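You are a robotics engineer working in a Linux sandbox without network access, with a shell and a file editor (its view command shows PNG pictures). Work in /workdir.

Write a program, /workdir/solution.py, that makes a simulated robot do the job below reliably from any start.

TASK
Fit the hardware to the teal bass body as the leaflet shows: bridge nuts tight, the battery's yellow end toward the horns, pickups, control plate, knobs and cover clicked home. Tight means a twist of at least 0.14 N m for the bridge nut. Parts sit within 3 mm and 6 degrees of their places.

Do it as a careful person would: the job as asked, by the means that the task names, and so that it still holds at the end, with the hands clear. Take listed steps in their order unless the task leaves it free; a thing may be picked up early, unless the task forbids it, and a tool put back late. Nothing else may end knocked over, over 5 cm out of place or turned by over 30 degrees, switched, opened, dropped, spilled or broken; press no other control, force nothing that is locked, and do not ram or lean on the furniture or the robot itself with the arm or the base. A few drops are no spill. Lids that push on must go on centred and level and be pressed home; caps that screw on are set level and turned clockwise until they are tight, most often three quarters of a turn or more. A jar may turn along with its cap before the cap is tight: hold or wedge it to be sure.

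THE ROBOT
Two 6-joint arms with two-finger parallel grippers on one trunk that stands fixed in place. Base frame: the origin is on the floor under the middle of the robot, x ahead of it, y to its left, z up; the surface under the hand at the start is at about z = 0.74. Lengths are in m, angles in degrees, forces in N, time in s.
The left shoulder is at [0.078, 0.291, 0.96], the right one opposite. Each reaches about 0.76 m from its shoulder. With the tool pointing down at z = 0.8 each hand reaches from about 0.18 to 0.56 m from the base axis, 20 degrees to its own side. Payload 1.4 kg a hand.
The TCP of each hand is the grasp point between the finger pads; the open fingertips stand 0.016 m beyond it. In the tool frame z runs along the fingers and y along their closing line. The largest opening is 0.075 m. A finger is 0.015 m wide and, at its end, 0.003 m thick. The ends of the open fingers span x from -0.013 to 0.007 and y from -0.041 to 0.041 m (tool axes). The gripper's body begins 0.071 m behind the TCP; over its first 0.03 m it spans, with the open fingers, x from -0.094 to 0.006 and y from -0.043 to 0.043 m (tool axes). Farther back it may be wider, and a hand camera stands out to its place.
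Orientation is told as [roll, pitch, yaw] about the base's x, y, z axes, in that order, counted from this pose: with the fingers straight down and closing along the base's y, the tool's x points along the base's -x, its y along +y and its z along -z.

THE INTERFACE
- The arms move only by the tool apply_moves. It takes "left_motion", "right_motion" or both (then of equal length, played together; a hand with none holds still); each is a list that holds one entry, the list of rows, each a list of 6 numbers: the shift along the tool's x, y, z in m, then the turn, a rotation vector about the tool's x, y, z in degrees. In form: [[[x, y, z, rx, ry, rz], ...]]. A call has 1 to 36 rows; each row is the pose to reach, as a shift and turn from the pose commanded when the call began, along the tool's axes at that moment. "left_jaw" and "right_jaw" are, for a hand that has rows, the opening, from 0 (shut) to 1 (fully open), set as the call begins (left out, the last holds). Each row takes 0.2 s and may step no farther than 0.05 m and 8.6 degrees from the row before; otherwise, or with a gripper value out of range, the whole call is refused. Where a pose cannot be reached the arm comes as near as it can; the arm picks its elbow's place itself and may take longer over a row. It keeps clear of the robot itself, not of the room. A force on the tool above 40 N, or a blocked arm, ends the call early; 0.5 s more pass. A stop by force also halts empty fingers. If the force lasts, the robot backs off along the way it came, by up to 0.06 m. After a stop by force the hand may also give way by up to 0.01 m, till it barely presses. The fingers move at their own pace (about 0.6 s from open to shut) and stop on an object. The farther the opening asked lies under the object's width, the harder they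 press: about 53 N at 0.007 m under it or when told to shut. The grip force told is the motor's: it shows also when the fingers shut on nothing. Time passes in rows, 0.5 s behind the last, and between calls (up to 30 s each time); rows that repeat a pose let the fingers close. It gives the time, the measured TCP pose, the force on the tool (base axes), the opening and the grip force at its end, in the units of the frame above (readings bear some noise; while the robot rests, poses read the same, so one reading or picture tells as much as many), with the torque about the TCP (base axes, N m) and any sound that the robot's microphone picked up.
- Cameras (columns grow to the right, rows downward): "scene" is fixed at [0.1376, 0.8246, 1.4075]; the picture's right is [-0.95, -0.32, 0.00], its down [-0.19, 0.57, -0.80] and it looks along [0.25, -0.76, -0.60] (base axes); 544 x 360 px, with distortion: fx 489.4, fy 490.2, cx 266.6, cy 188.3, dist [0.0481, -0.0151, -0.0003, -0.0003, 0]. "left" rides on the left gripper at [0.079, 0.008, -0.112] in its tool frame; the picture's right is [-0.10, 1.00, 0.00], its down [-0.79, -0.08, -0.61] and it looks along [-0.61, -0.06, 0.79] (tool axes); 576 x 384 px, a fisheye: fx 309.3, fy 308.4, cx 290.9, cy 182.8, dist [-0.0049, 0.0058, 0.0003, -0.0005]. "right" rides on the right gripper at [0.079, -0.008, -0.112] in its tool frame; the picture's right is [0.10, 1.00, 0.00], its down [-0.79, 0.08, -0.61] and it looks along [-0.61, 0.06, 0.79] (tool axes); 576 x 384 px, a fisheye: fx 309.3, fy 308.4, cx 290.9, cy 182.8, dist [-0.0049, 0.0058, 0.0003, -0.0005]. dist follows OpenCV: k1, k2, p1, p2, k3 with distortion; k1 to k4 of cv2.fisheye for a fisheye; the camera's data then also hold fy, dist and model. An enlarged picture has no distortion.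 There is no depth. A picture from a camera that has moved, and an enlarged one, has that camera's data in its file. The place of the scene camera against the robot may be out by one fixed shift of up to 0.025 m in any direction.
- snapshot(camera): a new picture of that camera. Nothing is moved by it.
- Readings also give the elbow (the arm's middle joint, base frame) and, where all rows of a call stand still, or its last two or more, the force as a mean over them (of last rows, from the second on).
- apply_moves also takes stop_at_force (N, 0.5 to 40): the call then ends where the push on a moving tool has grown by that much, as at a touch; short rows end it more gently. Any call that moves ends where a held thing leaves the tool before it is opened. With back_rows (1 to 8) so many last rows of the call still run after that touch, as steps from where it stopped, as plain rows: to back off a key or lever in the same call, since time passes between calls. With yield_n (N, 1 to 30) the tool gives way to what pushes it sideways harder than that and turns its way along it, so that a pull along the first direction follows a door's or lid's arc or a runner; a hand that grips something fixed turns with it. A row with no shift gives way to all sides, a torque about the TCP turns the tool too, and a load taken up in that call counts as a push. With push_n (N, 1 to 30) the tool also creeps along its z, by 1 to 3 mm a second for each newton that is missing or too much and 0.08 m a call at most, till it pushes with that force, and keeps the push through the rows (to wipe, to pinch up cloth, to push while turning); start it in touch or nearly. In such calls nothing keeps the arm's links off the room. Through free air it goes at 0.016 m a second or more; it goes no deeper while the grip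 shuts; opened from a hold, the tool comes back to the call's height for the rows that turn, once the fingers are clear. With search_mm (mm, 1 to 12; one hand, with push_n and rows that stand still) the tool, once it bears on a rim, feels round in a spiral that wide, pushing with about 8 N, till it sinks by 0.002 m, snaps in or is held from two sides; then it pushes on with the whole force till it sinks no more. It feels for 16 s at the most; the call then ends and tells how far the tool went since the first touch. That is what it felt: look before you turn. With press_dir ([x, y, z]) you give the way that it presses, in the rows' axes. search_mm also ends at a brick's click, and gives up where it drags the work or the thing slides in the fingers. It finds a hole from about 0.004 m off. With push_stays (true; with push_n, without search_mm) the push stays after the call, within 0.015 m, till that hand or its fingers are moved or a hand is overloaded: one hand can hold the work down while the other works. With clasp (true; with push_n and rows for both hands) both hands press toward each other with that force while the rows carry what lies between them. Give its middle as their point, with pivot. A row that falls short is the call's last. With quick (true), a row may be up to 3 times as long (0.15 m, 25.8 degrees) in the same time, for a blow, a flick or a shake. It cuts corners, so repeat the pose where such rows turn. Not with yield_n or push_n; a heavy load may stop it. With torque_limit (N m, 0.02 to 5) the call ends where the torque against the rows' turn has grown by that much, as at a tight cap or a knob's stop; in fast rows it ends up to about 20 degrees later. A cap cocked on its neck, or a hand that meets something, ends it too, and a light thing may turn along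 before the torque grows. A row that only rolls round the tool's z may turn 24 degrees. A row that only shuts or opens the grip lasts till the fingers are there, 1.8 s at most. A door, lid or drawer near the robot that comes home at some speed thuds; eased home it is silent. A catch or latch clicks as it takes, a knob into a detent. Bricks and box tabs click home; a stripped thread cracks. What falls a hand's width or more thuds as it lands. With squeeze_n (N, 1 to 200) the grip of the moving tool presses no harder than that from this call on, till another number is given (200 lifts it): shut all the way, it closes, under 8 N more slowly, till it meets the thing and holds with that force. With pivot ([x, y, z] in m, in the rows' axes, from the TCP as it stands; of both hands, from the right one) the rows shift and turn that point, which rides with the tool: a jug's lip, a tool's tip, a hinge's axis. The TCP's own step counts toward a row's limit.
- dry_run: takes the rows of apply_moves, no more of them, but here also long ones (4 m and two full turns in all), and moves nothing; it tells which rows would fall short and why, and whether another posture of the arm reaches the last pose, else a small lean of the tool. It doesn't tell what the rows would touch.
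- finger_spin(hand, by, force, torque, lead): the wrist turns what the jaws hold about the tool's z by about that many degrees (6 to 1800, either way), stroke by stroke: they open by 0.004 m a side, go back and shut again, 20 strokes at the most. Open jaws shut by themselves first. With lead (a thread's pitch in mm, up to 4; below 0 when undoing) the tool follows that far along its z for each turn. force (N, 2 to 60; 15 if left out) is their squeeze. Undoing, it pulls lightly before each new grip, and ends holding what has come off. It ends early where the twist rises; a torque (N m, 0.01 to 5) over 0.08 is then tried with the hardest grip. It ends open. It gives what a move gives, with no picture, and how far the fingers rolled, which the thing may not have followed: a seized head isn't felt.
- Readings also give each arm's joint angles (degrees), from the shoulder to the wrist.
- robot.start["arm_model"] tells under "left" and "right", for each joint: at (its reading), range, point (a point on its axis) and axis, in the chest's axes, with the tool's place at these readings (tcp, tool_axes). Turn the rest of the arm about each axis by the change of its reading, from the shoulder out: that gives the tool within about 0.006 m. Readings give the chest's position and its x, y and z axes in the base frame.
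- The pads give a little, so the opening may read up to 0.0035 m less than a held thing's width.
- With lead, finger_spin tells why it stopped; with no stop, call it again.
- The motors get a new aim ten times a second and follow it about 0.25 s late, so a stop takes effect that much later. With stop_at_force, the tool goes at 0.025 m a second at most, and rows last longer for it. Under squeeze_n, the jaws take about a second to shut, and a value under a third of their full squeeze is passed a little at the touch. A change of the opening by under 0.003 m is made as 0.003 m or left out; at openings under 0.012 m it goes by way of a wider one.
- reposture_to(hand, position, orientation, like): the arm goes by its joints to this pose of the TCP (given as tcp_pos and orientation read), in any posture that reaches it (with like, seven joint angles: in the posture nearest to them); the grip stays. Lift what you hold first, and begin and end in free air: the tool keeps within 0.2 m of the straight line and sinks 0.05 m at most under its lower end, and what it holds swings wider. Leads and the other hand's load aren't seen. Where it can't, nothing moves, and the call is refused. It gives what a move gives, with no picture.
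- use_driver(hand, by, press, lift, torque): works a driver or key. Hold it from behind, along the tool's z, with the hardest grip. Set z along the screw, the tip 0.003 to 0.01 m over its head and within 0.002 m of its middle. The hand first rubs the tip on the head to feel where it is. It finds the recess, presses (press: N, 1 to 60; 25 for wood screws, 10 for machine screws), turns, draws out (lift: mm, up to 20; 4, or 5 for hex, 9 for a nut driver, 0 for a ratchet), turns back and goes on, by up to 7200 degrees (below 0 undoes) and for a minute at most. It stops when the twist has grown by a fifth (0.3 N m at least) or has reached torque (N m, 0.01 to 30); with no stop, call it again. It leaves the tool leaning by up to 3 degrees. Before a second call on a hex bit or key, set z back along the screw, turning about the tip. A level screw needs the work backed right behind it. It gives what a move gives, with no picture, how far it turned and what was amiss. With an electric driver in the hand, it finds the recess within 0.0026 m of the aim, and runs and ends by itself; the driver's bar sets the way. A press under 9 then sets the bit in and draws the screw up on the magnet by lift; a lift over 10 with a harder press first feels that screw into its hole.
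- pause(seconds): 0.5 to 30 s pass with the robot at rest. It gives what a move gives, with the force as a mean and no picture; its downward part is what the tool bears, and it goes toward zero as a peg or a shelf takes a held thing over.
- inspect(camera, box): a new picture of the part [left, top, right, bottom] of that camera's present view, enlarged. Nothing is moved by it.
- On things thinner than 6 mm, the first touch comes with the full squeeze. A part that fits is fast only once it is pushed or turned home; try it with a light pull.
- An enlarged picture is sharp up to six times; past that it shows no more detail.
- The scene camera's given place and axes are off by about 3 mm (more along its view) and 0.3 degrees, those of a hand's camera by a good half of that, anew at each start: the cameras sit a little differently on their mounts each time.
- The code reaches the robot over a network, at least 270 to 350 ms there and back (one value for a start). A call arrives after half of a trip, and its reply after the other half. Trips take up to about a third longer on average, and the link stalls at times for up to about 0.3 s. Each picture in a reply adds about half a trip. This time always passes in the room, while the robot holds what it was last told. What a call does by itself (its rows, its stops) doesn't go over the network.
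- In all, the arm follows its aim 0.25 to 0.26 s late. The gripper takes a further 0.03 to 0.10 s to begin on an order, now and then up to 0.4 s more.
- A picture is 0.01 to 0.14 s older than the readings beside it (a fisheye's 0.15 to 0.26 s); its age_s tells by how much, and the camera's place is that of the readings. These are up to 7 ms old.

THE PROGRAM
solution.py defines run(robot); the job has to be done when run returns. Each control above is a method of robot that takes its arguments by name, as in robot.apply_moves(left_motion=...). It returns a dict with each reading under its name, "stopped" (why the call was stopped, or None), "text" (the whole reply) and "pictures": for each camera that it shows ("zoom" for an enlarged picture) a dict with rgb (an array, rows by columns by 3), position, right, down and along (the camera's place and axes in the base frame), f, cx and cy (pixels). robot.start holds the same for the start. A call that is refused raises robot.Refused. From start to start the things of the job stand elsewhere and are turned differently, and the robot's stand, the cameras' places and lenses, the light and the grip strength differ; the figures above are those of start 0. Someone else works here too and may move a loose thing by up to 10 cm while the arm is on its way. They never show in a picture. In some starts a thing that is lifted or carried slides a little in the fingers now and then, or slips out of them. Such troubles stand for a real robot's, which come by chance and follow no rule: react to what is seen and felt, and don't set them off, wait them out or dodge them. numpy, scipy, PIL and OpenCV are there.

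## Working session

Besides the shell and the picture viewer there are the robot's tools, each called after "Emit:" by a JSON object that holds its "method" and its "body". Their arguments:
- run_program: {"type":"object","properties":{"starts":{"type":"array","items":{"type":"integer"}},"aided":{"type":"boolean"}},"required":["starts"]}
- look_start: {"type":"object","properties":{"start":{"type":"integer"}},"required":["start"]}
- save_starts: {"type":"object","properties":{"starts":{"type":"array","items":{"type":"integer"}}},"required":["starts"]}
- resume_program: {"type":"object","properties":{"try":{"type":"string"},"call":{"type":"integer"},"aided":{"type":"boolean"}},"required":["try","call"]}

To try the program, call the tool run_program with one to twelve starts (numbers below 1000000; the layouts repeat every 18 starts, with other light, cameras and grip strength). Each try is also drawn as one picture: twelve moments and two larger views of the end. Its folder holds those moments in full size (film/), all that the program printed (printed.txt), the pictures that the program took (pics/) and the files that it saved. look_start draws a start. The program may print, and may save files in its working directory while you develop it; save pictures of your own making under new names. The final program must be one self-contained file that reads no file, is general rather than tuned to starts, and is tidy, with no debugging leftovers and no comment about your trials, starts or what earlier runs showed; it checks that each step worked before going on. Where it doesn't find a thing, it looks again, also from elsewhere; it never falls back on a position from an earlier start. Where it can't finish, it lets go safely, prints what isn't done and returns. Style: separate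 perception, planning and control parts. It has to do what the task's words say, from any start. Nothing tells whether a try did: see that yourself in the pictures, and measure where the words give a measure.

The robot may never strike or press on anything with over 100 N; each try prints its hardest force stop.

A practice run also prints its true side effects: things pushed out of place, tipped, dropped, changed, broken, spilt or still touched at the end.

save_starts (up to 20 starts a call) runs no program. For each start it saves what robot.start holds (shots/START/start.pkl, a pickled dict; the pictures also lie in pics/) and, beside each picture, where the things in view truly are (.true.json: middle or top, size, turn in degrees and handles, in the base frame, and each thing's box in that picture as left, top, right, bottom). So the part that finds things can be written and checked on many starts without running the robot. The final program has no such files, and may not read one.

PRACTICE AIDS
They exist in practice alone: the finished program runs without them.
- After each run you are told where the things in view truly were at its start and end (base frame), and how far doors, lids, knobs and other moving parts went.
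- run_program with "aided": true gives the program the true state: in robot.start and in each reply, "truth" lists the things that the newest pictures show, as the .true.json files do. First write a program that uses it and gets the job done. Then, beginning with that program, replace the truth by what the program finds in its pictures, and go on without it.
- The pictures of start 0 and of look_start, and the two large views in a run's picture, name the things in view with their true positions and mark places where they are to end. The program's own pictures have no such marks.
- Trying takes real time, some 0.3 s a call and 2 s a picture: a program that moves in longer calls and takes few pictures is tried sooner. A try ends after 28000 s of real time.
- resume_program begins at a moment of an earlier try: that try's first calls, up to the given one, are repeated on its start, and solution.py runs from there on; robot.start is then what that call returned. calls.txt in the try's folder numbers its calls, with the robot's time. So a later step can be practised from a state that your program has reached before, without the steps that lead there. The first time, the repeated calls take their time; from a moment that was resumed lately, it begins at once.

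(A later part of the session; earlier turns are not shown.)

```bash
cd /workdir && cat src/00_head.py src/10_geometry.py src/20_arm.py
```

```text
"""Fit the hardware to the teal bass body, in the order of the leaflet.

The file has these parts: geometry, models (arm, hand, body, hardware), perception, planning,
control and the job itself. Lengths are in m and angles in degrees unless a name says otherwise;
the drawings of the models are in mm.
"""
from contextlib import suppress
from copy import copy
from dataclasses import dataclass, field, replace
from functools import cache, cached_property
from itertools import product

import cv2
import numpy as np
from scipy.interpolate import CubicSpline
from scipy.optimize import least_squares
from scipy.spatial import ConvexHull, cKDTree
from scipy.spatial.transform import Rotation

MM = 0.001
HANDS = ("left", "right")


class Trouble(Exception):
    """A step did not work out; the message says what was seen or felt."""


# ======================================================================================
# Geometry
# ======================================================================================

X, Y, Z = np.eye(3)


def unit(v):
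    v = np.asarray(v, float)
    return v / np.maximum(np.linalg.norm(v, axis=-1, keepdims=True), 1e-12)


def shift(x, y=None, z=None):
    """A translation, or a stack of them, as 4 x 4 matrices."""
    p = np.asarray(x, float) if y is None else np.stack(np.broadcast_arrays(x, y, z), -1)
    out = np.tile(np.eye(4), p.shape[:-1] + (1, 1))
    out[..., :3, 3] = p
    return out


def turn(axis, degrees=1.0):
    """A rotation by the vector axis * degrees, or a stack of them, as 4 x 4 matrices."""
    v = np.asarray(axis, float) * np.radians(np.asarray(degrees, float))[..., None]
    out = np.tile(np.eye(4), v.shape[:-1] + (1, 1))
    if v.size:
        matrices = Rotation.from_rotvec(v.reshape(-1, 3)).as_matrix()
        out[..., :3, :3] = matrices.reshape(v.shape[:-1] + (3, 3))
    return out


def frame(x, y, z, origin=(0, 0, 0)):
    out = shift(origin)
    out[:3, :3] = np.array([x, y, z], float).T
    return out


def inverse(pose):
    out = np.zeros_like(pose)
    out[..., :3, :3] = np.swapaxes(pose[..., :3, :3], -1, -2)
    out[..., :3, 3] = -(out[..., :3, :3] @ pose[..., :3, 3:])[..., 0]
    out[..., 3, 3] = 1
    return out


def apply(pose, points):
    """Carry points by one pose, or a list of points by each of a stack of poses."""
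    points = np.asarray(points, float)
    if pose.ndim == 2:
        return points @ pose[:3, :3].T + pose[:3, 3]
    return points @ np.swapaxes(pose[..., :3, :3], -1, -2) + pose[..., None, :3, 3]


def spin(pose):
    """The rotation of a pose alone."""
    out = pose.copy()
    out[..., :3, 3] = 0
    return out


def twist(pose):
    """A pose as six numbers: its shift and its rotation vector in degrees."""
    return np.r_[pose[:3, 3], Rotation.from_matrix(pose[:3, :3]).as_rotvec(degrees=True)]


def untwist(numbers):
    return shift(numbers[:3]) @ turn(numbers[3:])


def angle(a, b):
    return np.degrees(np.arccos(np.clip((unit(a) * unit(b)).sum(-1), -1, 1)))


def swing(a, b):
    """The shortest rotation that takes direction a to direction b."""
    axis = np.cross(a, b)
    if np.linalg.norm(axis) < 1e-9:
        axis = np.cross(a, X if abs(unit(a)[0]) < 0.9 else Y)
    return turn(unit(axis), angle(a, b))


def heading(v):
    return np.degrees(np.arctan2(v[..., 1], v[..., 0]))


def level(pose, height):
    """The level pose at that height which is nearest to this one."""
    return shift(*pose[:2, 3], height) @ turn(Z, heading(pose[:3, 0]))


def gap(a, b):
    """Distance and angle between two poses."""
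    return (np.linalg.norm(a[:3, 3] - b[:3, 3]), np.linalg.norm(twist(inverse(a) @ b)[3:]))


DOWN = np.diag([-1.0, 1.0, -1.0, 1.0])


# ======================================================================================
# Models: the arm
# ======================================================================================

class Kinematics:
    """One arm. It truly stands off its readings: in its foot, its joints and its hand."""

    LOW = np.array([-148.0, -88, 2, -88, 2, -118])
    HIGH = np.array([173.0, 118, 175, 88, 178, 118])
    HUB, UPPER, FORE, KINK, WRIST, PALM, CRANK = 0.02, 0.264, 0.245, 0.06, 0.074, 0.1663, 0.044
    STIFFNESS = np.radians([80, 80, 80, 10, 10, 10])
    # How large its errors may be (mm, degrees): the joints' offsets and sag, foot and hand.
    SPREAD = np.r_[[1.5] * 3, [3.0] * 3, [0.7] * 3, 10, 10, 4, 0.5, 0.5, [1.0] * 3, [0.25] * 3]

    def __init__(self, start, hand):
        self.side = 1 if hand == "left" else -1
        points = np.array(start["arm_model"][hand]["point"])
        self.base = np.array([points[0, 0], points[0, 1], points[1, 2]]) + start["chest position"]
        self.set_errors(np.zeros(len(self.SPREAD)))
        self.ideal = copy(self)

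    def set_errors(self, errors):
        self.errors = errors
        self.offset, self.sag, foot, lean, slip, skew = np.split(errors, [6, 9, 12, 14, 17])
        self.foot = shift(self.base + foot * MM) @ turn(np.r_[lean, 0])
        self.hand = shift(slip * MM) @ turn(skew)

    def links(self, q):
        """Frames of the elbow, the two wrist joints and the tool at these true angles."""
        q, s = np.moveaxis(np.asarray(q, float), -1, 0), self.side
        elbow = (self.foot @ turn(Z, -s * q[0]) @ shift(self.HUB, 0, 0) @ turn(Y, q[1])
                 @ shift(0, 0, self.UPPER) @ turn(Y, q[2]))
        wrist = elbow @ shift(-self.KINK, 0, self.FORE) @ turn(Y, q[3])
        palm = wrist @ shift(0, 0, self.WRIST) @ turn(X, -s * (q[4] - 90))
        tool = palm @ turn(Z, -s * q[5]) @ shift(self.CRANK, 0, self.PALM) @ self.hand
        return elbow, wrist, palm, tool

    def forward(self, q):
        return self.links(q)[-1]

    def solve(self, tool):
        """True angles for these tool poses; not a number where they are out of reach."""
        tool = inverse(self.foot) @ tool @ inverse(self.hand)
        x, z = tool[..., :3, 0], tool[..., :3, 2]
        pivot = tool[..., :3, 3] - self.CRANK * x - self.PALM * z
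        azimuth = np.arctan2(pivot[..., 1], pivot[..., 0])
        out = np.stack([np.cos(azimuth), np.sin(azimuth), 0 * azimuth], -1)
        across = np.cross(Z, out)
        pitch = np.arctan2((z * out).sum(-1), z[..., 2]) % (2 * np.pi)
        a = (pivot * out).sum(-1) - self.HUB - self.WRIST * np.sin(pitch)
        b = pivot[..., 2] - self.WRIST * np.cos(pitch)
        fore = np.hypot(self.FORE, self.KINK)
        cosine = (a * a + b * b - self.UPPER ** 2 - fore ** 2) / (2 * self.UPPER * fore)
        bend = np.arccos(np.where(np.abs(cosine) < 1, cosine, np.nan))
        shoulder = np.arctan2(a, b) - np.arctan2(fore * np.sin(bend),
                                                 self.UPPER + fore * np.cos(bend))
        elbow = bend + np.arctan2(self.KINK, self.FORE)
        yaw = np.arcsin(np.clip((z * across).sum(-1), -1, 1))
        zero = out * np.cos(pitch)[..., None] - Z * np.sin(pitch)[..., None]
        roll = np.arctan2((x * np.cross(z, zero)).sum(-1), (x * zero).sum(-1))
        s = self.side
        return np.degrees(np.stack([-s * azimuth, shoulder, elbow, pitch - shoulder - elbow,
                                    np.pi / 2 + s * yaw, -s * roll], -1))

    def pressing(self, tools, points, force):
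        """The angles to aim at, so that the soft joints press each tool down at its point."""
        q, local = self.solve(tools), apply(inverse(tools), points[:, None])
        moved = self.forward(q[:, None] + 0.01 * np.eye(6))[..., 2, :]
        sunk = points[:, 2:] - (moved[..., :3] * local).sum(-1) - moved[..., 3]
        return q + force * sunk / np.radians(0.01) / self.STIFFNESS

    def error(self, q):
        """True angles less their readings."""
        q = np.radians(np.asarray(q, float))
        wrist = 0.12 * np.sin(q[..., 1:4].sum(-1))
        elbow = wrist + 0.48 * np.sin(q[..., 1] + q[..., 2] - np.arctan2(self.KINK, self.FORE))
        shoulder = elbow + 0.85 * np.sin(q[..., 1])
        out = np.zeros(q.shape) + self.offset
        out[..., 1:4] += self.sag * np.stack([shoulder, elbow, wrist], -1)
        return out

    def reading(self, q):
        """What the joints read at these true angles."""
        return q - self.error(q - self.error(q))

    def slack(self, q):
        """Degrees left to the nearest joint limit or to a stretched elbow."""
        read = q - self.error(q)
        room = np.minimum(read - self.LOW, self.HIGH - read).min(-1)
        return np.nan_to_num(np.minimum(room, 0.5 * (read[..., 2] - 24)), nan=-90)
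```

```bash
cd /workdir && cat src/30_shapes.py src/40_models.py src/44_parts.py
```

```text
# ======================================================================================
# Models: shapes made of convex solids, with the edges that a camera can see of them
# ======================================================================================

# How the colour changes from a material to what usually lies beside it (red, green, blue).
CONTRAST = {"black": (1, 1, 1), "brass": (-1, -0.4, 1.4), "yellow": (-1, -0.4, 1.4),
            "blue": (1, 0.5, -1.2), "cream": (-1, -1, -0.5), "teal": (1, -0.5, -0.3),
            "spot": (-1, -1, -1), "grey": (1, 0.3, -0.7),
            "chrome": (0, 0, 0), "steel": (0, 0, 0), "any": (0, 0, 0)}


def rounded(length, width, radius=0.0, x=0.0, y=0.0):
    """Corners of a rectangle, counterclockwise, with rounded corners."""
    arc = np.radians(np.linspace(0, 90, 5 if radius else 1))
    points = [np.c_[x + sx * (length / 2 - radius) + radius * np.cos(arc + k * np.pi / 2),
                    y + sy * (width / 2 - radius) + radius * np.sin(arc + k * np.pi / 2)]
              for k, (sx, sy) in enumerate([(1, 1), (-1, 1), (-1, -1), (1, -1)])]
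    return np.vstack(points)


def circle(diameter, x=0.0, y=0.0, sides=24):
    t = np.arange(sides) * 2 * np.pi / sides
    radius = diameter / (1 + np.cos(np.pi / sides))
    return np.c_[x + radius * np.cos(t), y + radius * np.sin(t)]


def layers(outline, *heights):
    return np.vstack([np.c_[outline, np.full(len(outline), z)] for z in heights])


def brick(length, width, low, high, radius=0.0, x=0.0, y=0.0):
    """Core of a box whose edges are all rounded by that radius."""
    outline = rounded(length - 2 * radius, width - 2 * radius, 0, x, y)
    return layers(outline, low + radius, high - radius)


class Solid:
    """The convex hull of some points (mm), grown by a radius."""

    def __init__(self, points, material="any", radius=0.0):
        hull = ConvexHull(np.asarray(points, float) * MM)
        self.material, self.radius = material, radius * MM
        self.corners = hull.points[hull.vertices]
        self.facets = hull.points[hull.simplices]
        self.normals = hull.equations[:, :3]
        self.planes = np.unique(hull.equations.round(7), axis=0) - [0, 0, 0, self.radius]
        self.creases = []
        for i, others in enumerate(hull.neighbors):
            for k, j in enumerate(others):
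                if j > i and angle(self.normals[i], self.normals[j]) > 1:
                    a, b = hull.points[np.delete(hull.simplices[i], k)]
                    self.creases.append((a, b, self.normals[i], self.normals[j]))

    def depth(self, points):
        """How far the points lie inside (below zero: about how far outside)."""
        return -(points @ self.planes[:, :3].T + self.planes[:, 3]).max(-1)

    def hides(self, eye, points, margin=0.0):
        rate = (points - eye) @ self.planes[:, :3].T
        start = self.planes[:, :3] @ eye + self.planes[:, 3] - margin
        when = -start / np.where(np.abs(rate) < 1e-12, 1e-12, rate)
        enter = np.where(rate < 0, when, 0).max(-1)
        return enter < np.where(rate < 0, 1, np.minimum(when, 1)).min(-1)


@dataclass
class Mark:
    """A line drawn on a face (mm), counterclockwise round its material, seen from outside."""
    points: np.ndarray
    material: str = "any"
    weight: float = 1.0
    normal: tuple = (0, 0, 1)
    closed: bool = True
    fillet: float = 0.0


@dataclass
class Edges:
    points: np.ndarray
    along: np.ndarray
    outward: np.ndarray
    weight: np.ndarray
    contrast: np.ndarray

    def __getitem__(self, keep):
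        return Edges(*(column[keep] for column in vars(self).values()))


class Shape:
    """Solids and marks, sampled along their edges and over their faces."""

    def __init__(self, solids, marks=(), step=2.0, creases=0.5):
        self.solids, self.marks, self.step = list(solids), list(marks), step * MM
        rows = []
        for owner, solid in enumerate(self.solids):
            for a, b, first, second in solid.creases:
                sharp = creases if angle(first, second) > 50 else 0.0
                rows += self._sample(a, b, first, second, solid.radius, 1.0, sharp, owner,
                                     solid.material)
        for mark in marks:
            points, normal = mark.points * MM, np.array(mark.normal, float)
            count = len(points) - (not mark.closed)
            for a, b in zip(points[:count], np.roll(points, -1, 0)):
                rows += self._sample(a, b, normal, unit(np.cross(b - a, normal)),
                                     mark.fillet * MM, mark.weight, 0.0, -1, mark.material)
        columns = [np.array(column) for column in zip(*rows)]
        point, _, first, second, radius, _, _, owners, _ = columns
        materials = np.array([solid.material for solid in self.solids] + [""])[owners]
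        keep = np.ones(len(rows), bool)
        for owner, solid in enumerate(self.solids):
            one, other = (solid.depth(point + a * (radius[:, None] + 0.2 * MM) - b * 0.2 * MM) > 0
                          for a, b in ((first, second), (second, first)))
            buried = np.where(materials == solid.material, one | other, one & other)
            keep &= ~buried | np.isin(owners, (owner, -1))
        (self.point, self.along, self.first, self.second, self.radius, self.weight, self.sharp,
         self.owner, self.contrast) = (column[keep] for column in columns)
        if self.solids:
            self._sample_faces()

    def _sample(self, a, b, first, second, radius, weight, sharp, owner, material):
        length = np.linalg.norm(b - a)
        count = max(1, round(length / self.step))
        share = weight * length / count / self.step
        return [(a + (b - a) * (k + 0.5) / count, unit(b - a), first, second, radius, share,
                 sharp, owner, unit(CONTRAST[material])) for k in range(count)]

    def _sample_faces(self, count=240):
        facets = np.vstack([solid.facets for solid in self.solids])
        normals = np.vstack([solid.normals for solid in self.solids])
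        owners = np.concatenate([[k] * len(s.facets) for k, s in enumerate(self.solids)])
        area = np.linalg.norm(np.cross(facets[:, 1] - facets[:, 0], facets[:, 2] - facets[:, 0]),
                              axis=1)
        pick = np.searchsorted(np.cumsum(area) / area.sum(), (np.arange(count) + 0.5) / count)
        mix = np.random.default_rng(0).dirichlet([1.5] * 3, count)
        radius = np.array([solid.radius for solid in self.solids])[owners[pick], None]
        points = (facets[pick] * mix[..., None]).sum(1) + radius * normals[pick]
        free = np.max([s.depth(points + 0.2 * MM * normals[pick]) for s in self.solids], 0) < 0
        self.skin, self.skin_normal = points[free], normals[pick][free]
        self.skin_owner = owners[pick][free]
        self.hull = np.vstack([solid.corners + solid.radius * 0.85 * np.sign(
            solid.corners - solid.corners.mean(0)) for solid in self.solids])
        self.reach = np.linalg.norm(self.hull, axis=1).max()

    def depth(self, points):
        return np.max([solid.depth(points) for solid in self.solids], 0)

    def hides(self, eye, points, margin=0.0):
        hidden = np.zeros(len(points), bool)
        for solid in self.solids:
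            hidden |= solid.hides(eye, points, margin)
        return hidden

    def _unhidden(self, eye, points, owner):
        seen = np.ones(len(points), bool)
        for k, solid in enumerate(self.solids):
            others = owner != k
            if others.any():
                seen[others] &= ~solid.hides(eye, points[others], -0.15 * MM)
        return seen

    def edges(self, eye):
        """The outlines, creases and marks that show from this point of the shape's frame."""
        sight = unit(eye - self.point)
        a, b = (self.first * sight).sum(1), (self.second * sight).sum(1)
        mark = self.owner < 0
        rim = np.where(mark, (self.radius > 0) & (a > 0.1) & (b < 0.05), a * b < 0)
        flat = mark & (self.radius == 0) & (a > 0.15)
        crease = ~mark & (a > 0.12) & (b > 0.12) & (self.sharp > 0)
        keep = np.flatnonzero(rim | flat | crease)
        middle = unit(self.first[keep] + self.second[keep])
        side = unit(np.cross(self.along[keep], sight[keep]))
        side *= np.sign((side * middle).sum(1, keepdims=True))
        crease, flat = crease[keep], flat[keep]
        outward = np.where(crease[:, None], middle, side)
        points = self.point[keep] + self.radius[keep, None] * outward
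        edges = Edges(points, self.along[keep],
                      np.where(flat[:, None], self.second[keep], outward),
                      self.weight[keep] * np.where(crease, self.sharp[keep], 1.0),
                      self.contrast[keep] * ~crease[:, None])
        return edges[self._unhidden(eye, points, self.owner[keep])]

    def faces(self, eye):
        """Points of the faces that show from there, and the solid that each lies on."""
        facing = (unit(eye - self.skin) * self.skin_normal).sum(1) > 0.2
        points, owner = self.skin[facing], self.skin_owner[facing]
        seen = self._unhidden(eye, points, owner)
        return points[seen], owner[seen]


# ======================================================================================
# Models: the hand, the bass body and its hardware
# ======================================================================================

TIP = 0.016
OPEN = 0.075

# Sections of a finger (mm): tool z, far and near edge along x, inner and outer face along y.
FINGER_SECTIONS = [(15, -6.9, 7.2, 0.1, 2.35), (-10.6, -25.2, 7.2, 0.1, 6.8),
                   (-27, -41.2, 7.2, 1.5, 13.5), (-43, -70.4, 2.3, 3.1, 23.9),
                   (-62, -95, 7, 3.1, 26)]


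def finger_shape(side, sections):
    return Shape([Solid([(x, side * y, z) for z, far, near, inner, outer in pair
                         for x in (far, near) for y in (inner, outer)], "black")
                  for pair in zip(sections, sections[1:])], step=1.5, creases=0)


FINGERS = {side: finger_shape(side, FINGER_SECTIONS) for side in (1, -1)}
FINGER_ENDS = {side: finger_shape(side, FINGER_SECTIONS[:3]) for side in (1, -1)}
RAILS = Shape([Solid(brick(104, 90, -100, -61, x=-44), "black")], step=50)


def hand_solids(opening):
    """What a hand's own camera sees of it, in the tool's frame."""
    return [(FINGERS[s], shift(0, s * opening / 2, 0)) for s in (1, -1)] + [(RAILS, np.eye(4))]


def spline(points, parts=4):
    points, count = np.array(points, float), len(points)
    run = np.r_[0, np.cumsum(np.linalg.norm(np.diff(points, axis=0), axis=1) ** 0.5)]
    at = np.interp(np.linspace(0, count - 1, parts * (count - 1) + 1), np.arange(count), run)
    return CubicSpline(run, points)(at)


# The body's frame has its origin in the top face and x toward the horns.
BODY_HEIGHT, BODY_FILLET = 0.040, 4.7
BODY_OUTLINE = spline([
    (152.4, 27.7), (146.1, 34.6), (136.7, 42.6), (136.3, 59.2), (149.7, 71.5), (170.5, 80.3),
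    (190.5, 87.9), (194.1, 95), (184.1, 103.6), (159.9, 107.3), (125.2, 105.9), (90.5, 99),
    (55.1, 93.9), (19.9, 99.4), (-15.3, 111.2), (-50.3, 123.6), (-89.9, 127), (-124.6, 120.1),
    (-157.6, 97.5), (-181.6, 63.4), (-194, 19.5), (-197.4, -25), (-192.8, -64.2),
    (-175.4, -96.6), (-147.6, -120.7), (-99.8, -132.8), (-60.6, -129.8), (-20.7, -117.9),
    (19.2, -102.9), (54.9, -96.2), (90.3, -101), (119.9, -103.3), (146.9, -99.1),
    (157.3, -90.4), (150.2, -79.8), (135.6, -68.5), (123.7, -54.6), (128.3, -39.4),
    (141.5, -31.9), (152.4, -30.7)])
NECK_POCKET = np.array([(150, 27.9), (87.5, 27.9), (84.5, 24.9), (84.5, -24.9), (87.5, -27.9),
                        (150, -27.9)])
CAVITIES = [rounded(37.2, 91.2, 3.4, -55.5), rounded(21.2, 91.2, 3.4, 24.5),
            rounded(109.2, 23.2, 4.3, -85.5, -100)]
STUDS, STUD_HEIGHT = [(-135.5, -54), (-135.5, 54)], 20.5
BOX, BOX_HEIGHT = (-75.5, 95), 8

BODY = Shape(
    [Solid(layers(circle(4.8, *stud, 12), 0, STUD_HEIGHT), "chrome") for stud in STUDS]
    + [Solid(brick(56.1, 24.7, 0, BOX_HEIGHT, 0, *BOX), "black")],
    [Mark(layers(cavity, 0), "black") for cavity in CAVITIES]
    + [Mark(layers(BODY_OUTLINE, -BODY_FILLET), "teal", 0.5, closed=False, fillet=BODY_FILLET),
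       Mark(layers(NECK_POCKET, 0), weight=0.5, closed=False),
       Mark(layers(rounded(50.5, 19.1, 0, *BOX), BOX_HEIGHT), "black")], step=2.5)
BODY_BLOCK = Shape([Solid(layers(BODY_OUTLINE[::4] * 1.03, -40, 0))], step=50)


# The mat's frame has its origin in the top face, 159 mm behind the front edge, and x toward
# the leaflet. The platform is the robot's own, in the base frame.
TABLE_TOP, MAT_TOP, TABLE_EDGE = 0.74, 0.752, -0.188
BODY_TOP = MAT_TOP + BODY_HEIGHT
MAT = Shape([Solid(brick(525, 779, -12, 0, x=103.5))], step=6, creases=1)
LEAFLET = Shape([Solid([(x, y, z) for x, z in ((171.4, 0), (325.5, 272.5), (360, 0))
                        for y in (-211, 211)])], step=6, creases=1)
MAT_LINES = Shape(LEAFLET.solids, [Mark(layers(rounded(517, 771, 0, 103.5), 0), "grey")], 6, 1)
SURROUNDINGS = Shape([Solid(brick(700, 500, -12, 70, x=100, y=side * 820)) for side in (1, -1)]
                     + [Solid(brick(500, 2000, -12, 270, x=630))], step=200)
PLATFORM = Shape([Solid(brick(300, 900, 790, 850))]
                 + [Solid(layers(circle(100, 60, y, 12), 850, 1000)) for y in (-300, 300)],
                 step=200)


@dataclass(eq=False)
class Kind:
    """One sort of hardware. Its frame stands at the middle of its underside when it is fitted.

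    seats: its places in the body's frame (x, y, z in mm).
    entry: how far above its seat it begins to enter (mm).
    let_go: how far above its seat it is far enough in to be let go (mm).
    grips: the ways to hold it, each a closing line, a width and points between the pads (mm).
    faces: its directions that can point up when it lies at rest.
    twins: the turns that leave it looking the same.
    aliases: the turns about its middle that only the marks on its top tell apart.
    clicks: whether it has to be pressed until it clicks.
    host: the part on which it sits, if that is not the body.
    """
    name: str
    shape: Shape
    seats: list
    entry: float
    let_go: float
    grips: list
    faces: list
    twins: np.ndarray
    round: bool = False
    aliases: np.ndarray = field(default_factory=lambda: turns(1))
    clicks: bool = False
    host: "Kind" = None

    @cached_property
    def size(self):
        return np.linalg.norm(np.ptp(self.shape.hull, axis=0))

    @cached_property
    def middle(self):
        return (self.shape.hull.min(0) + self.shape.hull.max(0)) / 2

    def turn_between(self, poses, pose):
        """By how many degrees poses differ from another one, as far as that can be told."""
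        if self.round:
            return angle(poses[..., :3, 2], pose[:3, 2])
        trace = np.einsum("...ij,tij->...t", poses[..., :3, :3], (pose @ self.twins)[:, :3, :3])
        return np.degrees(np.arccos(np.clip((trace.max(-1) - 1) / 2, -1, 1)))

    def seat(self, number, height=0.0):
        return shift(np.array(self.seats[number], float) * MM + height * Z)


def turns(count):
    return turn(Z, np.arange(count) * 360 / count)


def spots(diameter, xs, ys, height, material, weight):
    return [Mark(layers(circle(diameter, x, y, 12), height), material, weight)
            for x in xs for y in ys]


def underside(diameter, material):
    return Mark(layers(circle(diameter, sides=12)[::-1], 0), material, normal=(0, 0, -1))


def pickup(name, length, material, poles, x):
    core = layers(rounded(length - 2.6, 87.5, 2.3), 1.3, 30.8)
    shape = Shape([Solid(core, material, 1.3)],
                  spots(6, poles, STRINGS, 32.4, "spot" if material == "black" else "any", 0.7),
                  creases=0.3 if material == "black" else 0.2)
    grips = [(X, length, [(0, y, z) for y, z in ((0, 16), (0, 25), (22, 16), (22, 24))]),
             (Z, 32, [(0, y, 16) for y in (0, 22)])]
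    return Kind(name, shape, [(x, 0, -20)], 20, 6, grips, [Z, -Z, X, Y], turns(2),
                aliases=turn(Y, [0, 180]), clicks=True)


STRINGS = (-28.5, -9.5, 9.5, 28.5)
SHAFTS = (-40, 0, 40)

WIDE_PICKUP = pickup("wide pickup", 36, "black", (-8, 8), -55.5)
SLIM_PICKUP = pickup("slim pickup", 20, "cream", (0,), 24.5)
BRIDGE = Kind(
    "bridge",
    Shape([Solid(layers(rounded(26, 130, 3.2), 0, 11), "chrome"),
           Solid(layers(rounded(35, 80, 3.2, -17.5), 0, 11), "chrome")],
          spots(7, (0,), (-54, 54), 11, "black", 2) + spots(5.8, (-26,), STRINGS, 11, "black", 2)
          + [Mark(layers(rounded(17, 15.5, 0, 0, y), 11), weight=0.5) for y in STRINGS]),
    [(-135.5, 0, 0)], STUD_HEIGHT, 3, [(X, 48, [(-11, 0, 6.5), (-11, 0, 8)])], [Z], turns(1))
NUT = Kind(
    "bridge nut",
    Shape([Solid(layers(circle(23.7), 4.2, 13.8), "black"),
           Solid(layers(circle(13.8), 0, 4.2), "black")],
          spots(6.6, (0,), (0,), 14, "any", 1.5) + [underside(d, "any") for d in (8.3, 13.4)],
          step=1, creases=1),
    [(x, y, 11) for x, y in STUDS], STUD_HEIGHT - 11, 0,
    [(Y, 23.7, [(0, 0, 9), (0, 0, 6)]), (Z, 13.8, [(0, 0, 6.9)])], [Z, -Z, X], turns(24),
    round=True, host=BRIDGE)
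SADDLE = Kind(
    "saddle",
    Shape([Solid(brick(15.8, 14.35, 0, 20, 0.8), "brass", 0.8)],
          [Mark(layers(rounded(14.2, 2.3), 20))], step=1, creases=0.15),
    [(-135.5, y, 4) for y in STRINGS], 7, 3,
    [(X, 15.8, [(0, 0, 10), (0, 0, 14)]), (Y, 14.35, [(0, 0, 10)]), (Z, 20, [(0, 0, 10)])],
    [Z, -Z, X, Y], turns(2), aliases=turn(Y, [0, 0, 180, 180]) @ turn(Z, [0, 90, 0, 90]),
    host=BRIDGE)
SADDLE_CORE = Shape([Solid(brick(6, 14.35, 0, 20))], step=20)
PLATE = Kind(
    "control plate",
    Shape([Solid(layers(rounded(122, 29.8, 7.7), 19.6, 22.2), "chrome"),
           Solid(layers(rounded(108, 22, 4.5), 0, 19.6), "steel")]
          + [Solid(layers(circle(10.5, x, 0, 12), 22.2, 24.3), "chrome") for x in SHAFTS]
          + [Solid(layers(circle(5.8, x, 0, 12), 24.3, 36.1), "brass") for x in SHAFTS]),
    [(-85.5, -100, -19.6)], 19.6, 8,
    [(Y, 29.8, [(0, 0, 21)]), (X, 45.8, [(20, 0, 30)]), (Z, 22.2, [(20, 0, 11.1)])],
    [Z, unit([0, 19.6, 3.9])], turns(2), clicks=True)
KNOB = Kind(
    "knob",
    Shape([Solid(layers(circle(19.1), 0, 12.3), "black"),
           Solid(np.vstack([layers(circle(19.05), 12.3, 15.4), layers(circle(15.8), 17.1),
                            layers(circle(11), 18.5), layers(circle(4), 19)]), "chrome")],
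          [underside(7.4, "any")], step=1),
    [(-85.5 + x, -100, 5) for x in SHAFTS], 11.5, 6,
    [(Y, 19, [(0, 0, 8)]), (Z, 19, [(0, 0, 9.5)])], [Z, -Z, X], turns(24), round=True,
    clicks=True, host=PLATE)
BATTERY = Kind(
    "battery",
    Shape([Solid(brick(33.5, 17, 0, 26, 0.7, -7.25), "blue", 0.7),
           Solid(brick(11.8, 17, 0, 26, 0.7, 15.4), "yellow", 0.7)]
          + [Solid([(x, y, z + dz) for y, dz in circle(7, sides=12) for x in (21.3, 24)], "chrome")
             for z in (6.75, 19.25)], step=1.5),
    [(*BOX, -20)], 28, 18,
    [(Y, 17, [(-1, 0, z) for z in (5, 13, 21)]), (X, 48, [(0, 0, 19.25), (0, 0, 6.75)]), (Z, 26, [(-1, 0, 13)])],
    [Z, Y, X], np.array([np.eye(4), shift(0, 0, 0.026) @ turn(X, 180)]))
COVER = Kind(
    "battery cover",
    Shape([Solid(brick(63, 31.5, 0, 8), "black"), Solid(brick(63.2, 31.7, 8, 12.1, 1.1), "black", 1.1)],
          [Mark(layers(rounded(57.3, 25.9)[::-1], 0), normal=(0, 0, -1))], step=1.5),
    [(*BOX, 0)], 8, 4,
    [(line, width, [(0, 0, z) for z in (3, 6, 9)]) for line, width in ((Y, 31.5), (X, 63))],
    [Z, -Z, Y], turns(2), clicks=True)

LEAFLET_ORDER = (WIDE_PICKUP, SLIM_PICKUP, BRIDGE, NUT, SADDLE, PLATE, KNOB, BATTERY, COVER)


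@dataclass(eq=False)
class Part:
    """One piece of hardware, its pose in the base frame and how well pictures bore that out.

    Once it is put in, it has a seat's number; it is fast when it has clicked or is tight.
    """
    kind: Kind
    pose: np.ndarray
    support: float = 1.0
    studied: bool = False
    number: int = None
    fast: bool = False

    @property
    def centre(self):
        return apply(self.pose, self.kind.middle)

    @property
    def hull(self):
        return apply(self.pose, self.kind.shape.hull)

    def covers(self, points, margin):
        """Whether any of these points lies in the part or within so far of it."""
        return (self.kind.shape.depth(apply(inverse(self.pose), points)) > -margin).any()
```

```bash
cd /workdir && cat src/50_views.py src/54_body.py
```

```text
# ======================================================================================
# Perception: pictures, and fitting shapes to their edges
# ======================================================================================

class View:
    """A picture with its lens, the camera's place and the things known to block its sight."""

    def __init__(self, picture):
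        self.rgb = np.asarray(picture["rgb"])
        self.size = np.array(self.rgb.shape[1::-1])
        u, _, v = np.linalg.svd(np.array([picture[k] for k in ("right", "down", "along")], float))
        self.pose = frame(*(u @ v), picture["position"])
        self.focal = np.array([picture["f"], picture.get("fy", picture["f"])], float)
        self.centre = np.array([picture["cx"], picture["cy"]], float)
        self.lens, self.dist = picture.get("model"), np.array(picture.get("dist", []), float)
        self.hand = self.read = self.local = None
        self.blockers = []
        self.white = np.ones(3)
        self.cache = {}

    @property
    def eye(self):
        return self.pose[:3, 3]

    def _pixels(self, local):
        x, y, z, k = local[..., 0], local[..., 1], local[..., 2], self.dist
        if self.lens == "fisheye":
            r = np.hypot(x, y) + 1e-12
            t = np.arctan2(r, z)
            gain = t * np.polyval(np.r_[k[::-1], 1], t * t) / r
            return np.stack([x * gain, y * gain], -1) * self.focal + self.centre
        x, y = x / np.maximum(z, 1e-4), y / np.maximum(z, 1e-4)
        if self.lens:
            r = np.minimum(x * x + y * y, 1.5)
            gain = 1 + r * (k[0] + r * (k[1] + r * k[4]))
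            x, y = (x * gain + 2 * k[2] * x * y + k[3] * (r + 2 * x * x),
                    y * gain + 2 * k[3] * x * y + k[2] * (r + 2 * y * y))
        return np.stack([x, y], -1) * self.focal + self.centre

    def project(self, points):
        return self._pixels((np.asarray(points, float) - self.eye) @ self.pose[:3, :3])

    def rays(self, pixels):
        """Directions (base axes) in which these pixels look."""
        flat = (np.asarray(pixels, float) - self.centre) / self.focal
        guess = flat.copy()
        for _ in range(5):
            r = np.linalg.norm(guess, axis=-1, keepdims=True) + 1e-12
            local = np.concatenate([guess * np.sin(r) / r, np.cos(r)] if self.lens == "fisheye"
                                   else [guess, np.ones_like(r)], -1)
            guess += flat - (self._pixels(local) - self.centre) / self.focal
        return unit(local) @ self.pose[:3, :3].T

    def ground(self, pixels, height):
        """Where these pixels lie on the level at that height."""
        rays = self.rays(pixels)
        return self.eye + rays * (height - self.eye[2]) / np.minimum(rays[..., 2:], -0.05)

    def scale(self, point):
        """Pixels per metre at that point."""
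        local = apply(inverse(self.pose), point)
        depth = np.linalg.norm(local) if self.lens == "fisheye" else max(local[2], 0.02)
        return self.focal[0] / depth

    def shows(self, points, border=3, blockers=()):
        pixels = self.project(points)
        seen = ((pixels > border) & (pixels < self.size - 1 - border)).all(-1)
        mine = [(shape, self.pose @ pose, 1.5 * MM) for shape, pose in self.blockers]
        for shape, pose, margin in mine + list(blockers):
            if seen.any():
                back = inverse(pose)
                seen[seen] = ~shape.hides(apply(back, self.eye), apply(back, points[seen]), margin)
        return seen

    def clear(self):
        """The pixels that the camera's own hand does not cover."""
        if "clear" not in self.cache:
            columns, rows = (np.arange(1.5, n, 4) for n in self.size)
            far = self.eye + self.rays(np.stack(np.meshgrid(columns, rows), -1).reshape(-1, 2))
            mask = self.shows(far, 0).reshape(len(rows), -1).astype(np.uint8)
            mask = cv2.erode(mask, np.ones((3, 3), np.uint8))
            self.cache["clear"] = cv2.resize(mask, tuple(self.size.tolist())) > 0
        return self.cache["clear"]

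    def balance(self, white):
        self.white, self.cache = white, {}

    def smooth(self, octave):
        """The picture in balanced colours, blurred for steps of 2 ** octave pixels."""
        if octave not in self.cache:
            image = self.rgb.astype(np.float32) * (self.white.mean() / self.white).astype("f")
            self.cache[octave] = cv2.GaussianBlur(image, (0, 0), 0.55 * 2 ** octave)
        return self.cache[octave]


def sample(image, pixels):
    flat = np.asarray(pixels, np.float32).reshape(-1, 2)
    count = len(flat)
    flat = np.vstack([flat, np.zeros((256 - count % 256, 2), np.float32)]).reshape(-1, 256, 2)
    values = cv2.remap(image, flat, None, cv2.INTER_LINEAR, borderMode=cv2.BORDER_REPLICATE)
    return values.reshape((-1,) + image.shape[2:])[:count].reshape(
        np.shape(pixels)[:-1] + image.shape[2:])


@dataclass
class Match:
    """Edges of a picture found across the edges of a shape: three for each sample."""
    pixels: np.ndarray
    normal: np.ndarray
    slope: np.ndarray
    offset: np.ndarray
    strength: np.ndarray
    weight: np.ndarray
    grain: float


def match_edges(view, shape, pose, span, pivot, blockers=()):
    """Search the picture within span (m) of each edge; slope is in pixels per m and radian."""
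    edges = shape.edges(apply(inverse(pose), view.eye))
    points = apply(pose, edges.points)
    keep = view.shows(points, 3, blockers)
    if keep.sum() < 4:
        return None
    edges, points = edges[keep], points[keep]
    pixels = view.project(points)
    lens = np.stack([view.project(points + 1e-4 * axis) - pixels for axis in (X, Y, Z)], -1) / 1e-4
    scale = np.median(np.linalg.norm(lens, axis=(1, 2))) / np.sqrt(2)
    along = np.einsum("nij,nj->ni", lens, edges.along @ pose[:3, :3].T)
    length = np.linalg.norm(along, axis=1)
    along = unit(along)
    normal = along[:, ::-1] * [1, -1]
    outward = np.einsum("nij,nj->ni", lens, edges.outward @ pose[:3, :3].T)
    normal *= np.where((normal * outward).sum(1, keepdims=True) < 0, -1, 1)
    push = np.einsum("ni,nij->nj", normal, lens)
    slope = np.c_[push, np.cross(points - pivot, push)]

    reach = max(3.0, span * scale)
    octave = int(np.clip(np.log2(reach / 7), 0, 3))
    stride = 2 ** octave
    count = int(np.ceil(reach / stride))
    steps = np.arange(-count - 2, count + 3) * stride
    sideways = np.array([-1, 0, 1]) * np.clip(shape.step * scale / 3, 1, 4)
    profile = sample(view.smooth(octave), pixels[:, None, None] + steps[:, None, None]
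                     * normal[:, None, None] + sideways[:, None] * along[:, None, None]).mean(2)
    change = (profile[:, 2:] - profile[:, :-2]) / 2
    size = np.linalg.norm(change, axis=2) / np.sqrt(3)
    before, here, after = size[:, :-2], size[:, 1:-1], size[:, 2:]
    floor = 1.0 + 0.022 * profile[:, 2:-2].mean(2)
    strength = here ** 2 / (here ** 2 + floor ** 2) * (0.8 + 0.2 * here / (here + 8 * floor))
    strength *= (here >= before) & (here > after)
    strength *= np.where(np.einsum("nsc,nc->ns", change[:, 1:-1], edges.contrast) < 0, 0.15, 1)
    fine = 0.5 * (before - after) / np.minimum(before - 2 * here + after, -1e-6)
    offset = steps[2:-2] + stride * np.clip(fine, -0.5, 0.5)
    best = np.argsort(-strength * np.exp(-0.5 * (offset / reach) ** 2), 1)[:, :3]
    weight = edges.weight * np.minimum(length / scale, 1)
    return Match(pixels, normal, slope, np.take_along_axis(offset, best, 1),
                 np.take_along_axis(strength, best, 1), weight,
                 max(0.6 * stride, 0.12 * MM * scale))


@dataclass
class Fit:
    """A fitted pose, the share of its edges that the pictures bear out, and how sure it is."""
    pose: np.ndarray
    support: float = 0.0
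    length: float = 0.0
    information: np.ndarray = field(default_factory=lambda: np.zeros((6, 6)))


def doubt(position, rotation, axes=np.eye(4)):
    """Information matrix of a pose known to so many mm and degrees along these axes."""
    sigma = np.r_[np.broadcast_to(position, 3) * MM, np.radians(np.broadcast_to(rotation, 3))]
    both = np.kron(np.eye(2), axes[:3, :3])
    return both @ np.diag(sigma ** -2.0) @ both.T


def fit_shape(shape, guess, views, prior, spans, pivot=None, blockers=(), start=None):
    """Move a shape until its edges lie on those of the pictures, searching so many mm."""
    pivot = guess[:3, 3] if pivot is None else pivot

    def placed(move):
        return shift(pivot + move[:3]) @ turn(np.degrees(move[3:])) @ shift(-pivot) @ guess

    move = np.zeros(6)
    if start is not None:
        change = start @ inverse(guess)
        move = np.r_[apply(change, pivot) - pivot, np.radians(twist(change)[3:])]
    result = Fit(placed(move))
    for span in spans:
        matches = [match_edges(view, shape, placed(move), span * MM, pivot + move[:3], blockers)
                   for view in views]
        matches = [match for match in matches if match]
        if not matches:
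            return Fit(placed(move))
        slope, offset, strength, weight = (np.concatenate([getattr(m, k) for m in matches])
                                           for k in ("slope", "offset", "strength", "weight"))
        grain = np.concatenate([np.full(len(m.weight), m.grain) for m in matches])
        wide = span * MM * np.linalg.norm(slope[:, :3], axis=1)
        step = np.zeros(6)
        for share in (0.6, 0.4, 0.25, 0.15, 0.1):
            sigma = np.maximum(share * wide, 1.3 * grain)[:, None]
            miss = offset - (slope @ step)[:, None]
            odds = strength * np.exp(-0.5 * (miss / sigma) ** 2)
            belief = odds / (odds.sum(1, keepdims=True) + 0.25)
            trust = weight / (1.5 * np.maximum(grain, 0.5 * sigma[:, 0])) ** 2
            information = (slope * (trust * belief.sum(1))[:, None]).T @ slope
            pull = slope.T @ (trust * (belief * miss).sum(1)) - prior @ (move + step)
            step += np.linalg.solve(information + prior, pull)
        move += step
        miss = (offset - (slope @ step)[:, None]) / (2 * grain[:, None])
        borne = (strength * np.exp(-0.5 * miss ** 2)).max(1)
        result = Fit(placed(move), borne @ weight / weight.sum(), weight.sum() * shape.step,
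                     information)
    return result


# ======================================================================================
# Perception: the bass body, and the arms' errors as measured against it
# ======================================================================================

class Grid:
    """Square cells over the workplace; rows run along the base's x."""

    LOW, HIGH = np.array([-0.3, -0.9]), np.array([1.1, 0.9])

    def __init__(self, cell):
        self.cell = cell
        self.shape = tuple(np.round((self.HIGH - self.LOW) / cell).astype(int))

    def place(self, index):
        return self.LOW + (np.asarray(index) + 0.5) * self.cell

    def index(self, points):
        cells = ((points[..., :2] - self.LOW) / self.cell).astype(int)
        return tuple(np.clip(cells[..., k], 0, self.shape[k] - 1) for k in (0, 1))

    def points(self, height):
        places = self.place(np.stack(np.indices(self.shape), -1))
        return np.concatenate([places, np.full(self.shape + (1,), height)], -1)

    def fill(self, image, outline, value):
        cells = (outline[:, :2] - self.LOW) / self.cell - 0.5
        cv2.fillPoly(image, [np.round(cells[:, ::-1] * 16).astype(np.int32)], value, shift=4)

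    def lay_out(self, view, image, height):
        """An image of that view spread over the level at this height; zero where unseen."""
        points = self.points(height)
        ahead = (points - view.eye) @ view.pose[:3, 2] > 0.03
        pixels = np.where(ahead[..., None], view.project(points), -9).astype(np.float32)
        return cv2.remap(image.astype(np.float32), pixels, None, cv2.INTER_LINEAR)


def teal(view):
    red, green, blue = np.moveaxis(view.smooth(0) + 8, -1, 0)
    return (green > 1.15 * red) & (blue > 1.1 * red) & (blue < 1.25 * green) & (green > 40)


def spot_body(views, height):
    """The level pose at which the body's outline and cavities best match the teal in view."""
    grid, half = Grid(0.005), 50
    seen = sum(grid.lay_out(view, view.clear() * (teal(view) - 0.4), height) for view in views)
    best = (0.0, None)
    for yaw in range(0, 360, 5):
        def cells(outline):
            turned = outline * MM @ turn(Z, yaw)[:2, :2].T / grid.cell + half
            return [np.round(turned[:, ::-1] * 16).astype(np.int32)]
        pattern = np.zeros((2 * half + 1,) * 2, np.float32)
        cv2.polylines(pattern, cells(BODY_OUTLINE), True, -1, 12, shift=4)
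        cv2.fillPoly(pattern, cells(BODY_OUTLINE * 1.03), 1, shift=4)
        for hollow in CAVITIES + [NECK_POCKET]:
            cv2.fillPoly(pattern, cells(hollow), -1, shift=4)
        score = cv2.matchTemplate(seen, pattern, cv2.TM_CCORR)
        if score.max() > best[0]:
            x, y = grid.place(np.array(np.unravel_index(score.argmax(), score.shape)) + half)
            best = (score.max(), shift(x, y, height) @ turn(Z, yaw))
    return best[1]


def fit_body(views, guess, position, rotation, blockers=()):
    """Fit the body from a guess that is good to so many mm and degrees."""
    spans = [span for span in (24, 16, 12, 8, 6, 4, 3, 2) if span < 3 * position] + [1.5, 1, 1]
    return fit_shape(BODY, guess, views, doubt(position, rotation), spans, blockers=blockers)


def sight_body(views, guess, position, rotation):
    """The body in these views, from the guess or else by a search; None if it is not there."""
    def trials():
        if guess is not None:
            yield fit_body(views, guess, position, rotation)
        spot = spot_body(views[:1], BODY_TOP)
        if spot is not None:
            for dx, dy in ((0, 0), (1, 1), (-1, -1), (1, -1), (-1, 1)):
                yield fit_body(views, shift(dx * 0.012, dy * 0.012, 0) @ spot, 20, 4)
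    return next((fit for fit in trials() if fit.support > 0.6 and fit.length > 0.35), None)


def guess_mat(body):
    """The mat as it would lie with the body in its middle and the leaflet on the far side."""
    across = body[:3, 1] * np.sign(body[0, 1]) if abs(body[0, 1]) > 0.5 else X
    return shift(body[:3, 3] - BODY_HEIGHT * Z) @ turn(Z, heading(across))


def mat_colour(views, body):
    """The mat's colour in these views, taken all round the body."""
    ring = apply(body, layers(BODY_OUTLINE * 1.2, -BODY_HEIGHT / MM) * MM)
    blockers = [(BODY_BLOCK, body, 0.0)]
    colours = np.vstack([sample(view.rgb, view.project(ring[view.shows(ring, 3, blockers)]))
                         for view in views]).astype(float) + 1
    warmth = colours[:, 0] / colours[:, 2]
    plain = (warmth < np.percentile(warmth, 70)) & (colours[:, 0] > 0.85 * colours[:, 1])
    return np.median(colours[plain], 0) if plain.any() else np.full(3, 128.0)


def wooden(view):
    """How much each pixel has the table's colour, from -1 for the mat's grey to 1."""
    red, green, blue = np.log(np.moveaxis(view.smooth(0), -1, 0) + 4)
    return np.clip((red - blue - 0.2) / 0.15, -1, 1) * (red > 3.8) * (red > green - 0.08)


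def fit_mat(views, body):
    """The level pose at which the mat's rim and the leaflet's sides lie on the pictures."""
    guess, grid, half = guess_mat(body), Grid(0.004), 130
    seen = np.clip(sum(grid.lay_out(view, view.clear() * wooden(view), guess[2, 3])
                       for view in views), -2, 2)
    seen, near = np.pad(seen, half), np.linalg.norm(grid.points(0) - guess[:3, 3] * [1, 1, 0], axis=2)
    best = (-np.inf, guess)
    for yaw in heading(guess[:3, 0]) + np.arange(-10, 10.1, 1.0):
        pattern = np.zeros((2 * half + 1,) * 2, np.float32)
        for grown, value in ((40, 1), (0, -1), (-40, 0)):
            outline = rounded(517 + grown, 771 + grown, 0, 103.5) * MM @ turn(Z, yaw)[:2, :2].T
            cells = np.round((outline[:, ::-1] / grid.cell + half) * 16).astype(np.int32)
            cv2.fillPoly(pattern, [cells], value, shift=4)
        score = np.where(near < 0.1, cv2.matchTemplate(seen, pattern, cv2.TM_CCORR), -np.inf)
        if score.max() > best[0]:
            x, y = grid.place(np.unravel_index(score.argmax(), score.shape))
            best = (score.max(), shift(x, y, guess[2, 3]) @ turn(Z, yaw))
    return fit_shape(MAT_LINES, best[1], views, doubt((5, 5, 0.1), (0.02, 0.02, 1)),
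                     (6, 4, 3, 2, 2), blockers=[(BODY_BLOCK, body, 0.0)])


def fit_mount(views):
    """How a hand's camera truly sits, from views (in the tool's frame) of its own fingers."""
    error = np.eye(4)
    for spans in ((6, 4, 3), (2, 1.5), (1, 0.7), (0.7, 0.5)):
        prior = doubt(2.0, 0.1)
        total, pull = prior.copy(), np.zeros(6)
        for view, opening in views:
            shape = Shape([Solid((solid.corners + [0, side * opening / 2, 0]) / MM, "black")
                           for side in (1, -1) for solid in FINGER_ENDS[side].solids], step=1.5,
                          creases=0)
            fit = fit_shape(shape, np.eye(4), [view], prior, spans, start=error)
            move = twist(fit.pose) * np.repeat([1, np.pi / 180], 3)
            total += fit.information
            pull += (fit.information + prior) @ move
        error = untwist(np.linalg.solve(total, pull) * np.repeat([1, 180 / np.pi], 3))
    return inverse(error)


WORKING = np.array([28.0, 15, 100, 65, 90, 28])


@dataclass
class Sighting:
    """The body's pose in the tool's frame, how sure that is, and what the joints read then."""
    hand: str
    joints: np.ndarray
    body: np.ndarray
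    information: np.ndarray


def calibrate(kinematics, sightings, body):
    """Set both arms' errors so that all sightings agree on one level body.

    Returns the body's pose and each sighting's disagreement, in standard deviations.
    """
    play = np.linalg.inv(doubt(0.4, 0.1))
    whiten = np.array([np.linalg.cholesky(np.linalg.inv(
        4 * np.linalg.inv(s.information + doubt(50, 10)) + play)).T for s in sightings])
    joints, seen = np.array([s.joints for s in sightings]), np.array([s.body for s in sightings])

    def misses(numbers):
        pose = shift(*numbers[:2] * MM, BODY_TOP) @ turn(Z, numbers[2])
        rows, drift = np.zeros((len(sightings), 6)), []
        for hand, errors in zip(HANDS, numbers[3:].reshape(2, -1)):
            arm, mine = kinematics[hand], [s.hand == hand for s in sightings]
            arm.set_errors(errors * arm.SPREAD)
            q = np.vstack([WORKING, joints[mine]])
            tools = arm.forward(q + arm.error(q))
            drift.append((tools[0] - arm.ideal.forward(WORKING))[:3, 3])
            if any(mine):
                placed = tools[1:] @ seen[mine]
                turned = Rotation.from_matrix(placed[:, :3, :3] @ pose[:3, :3].T).as_rotvec()
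                rows[mine] = np.c_[placed[:, :3, 3] - pose[:3, 3], turned]
        return pose, np.einsum("nij,nj->ni", whiten, rows), np.ravel(drift)

    def residuals(numbers):
        _, rows, drift = misses(numbers)
        return np.r_[rows.ravel(), numbers[3:], drift / (5 * MM)]

    first = np.r_[body[:2, 3] / MM, heading(body[:3, 0]),
                  np.concatenate([kinematics[h].errors / Kinematics.SPREAD for h in HANDS])]
    best = least_squares(residuals, first, loss="soft_l1", f_scale=3, ftol=1e-3).x
    pose, rows, _ = misses(best)
    return pose, np.linalg.norm(rows, axis=1)
```

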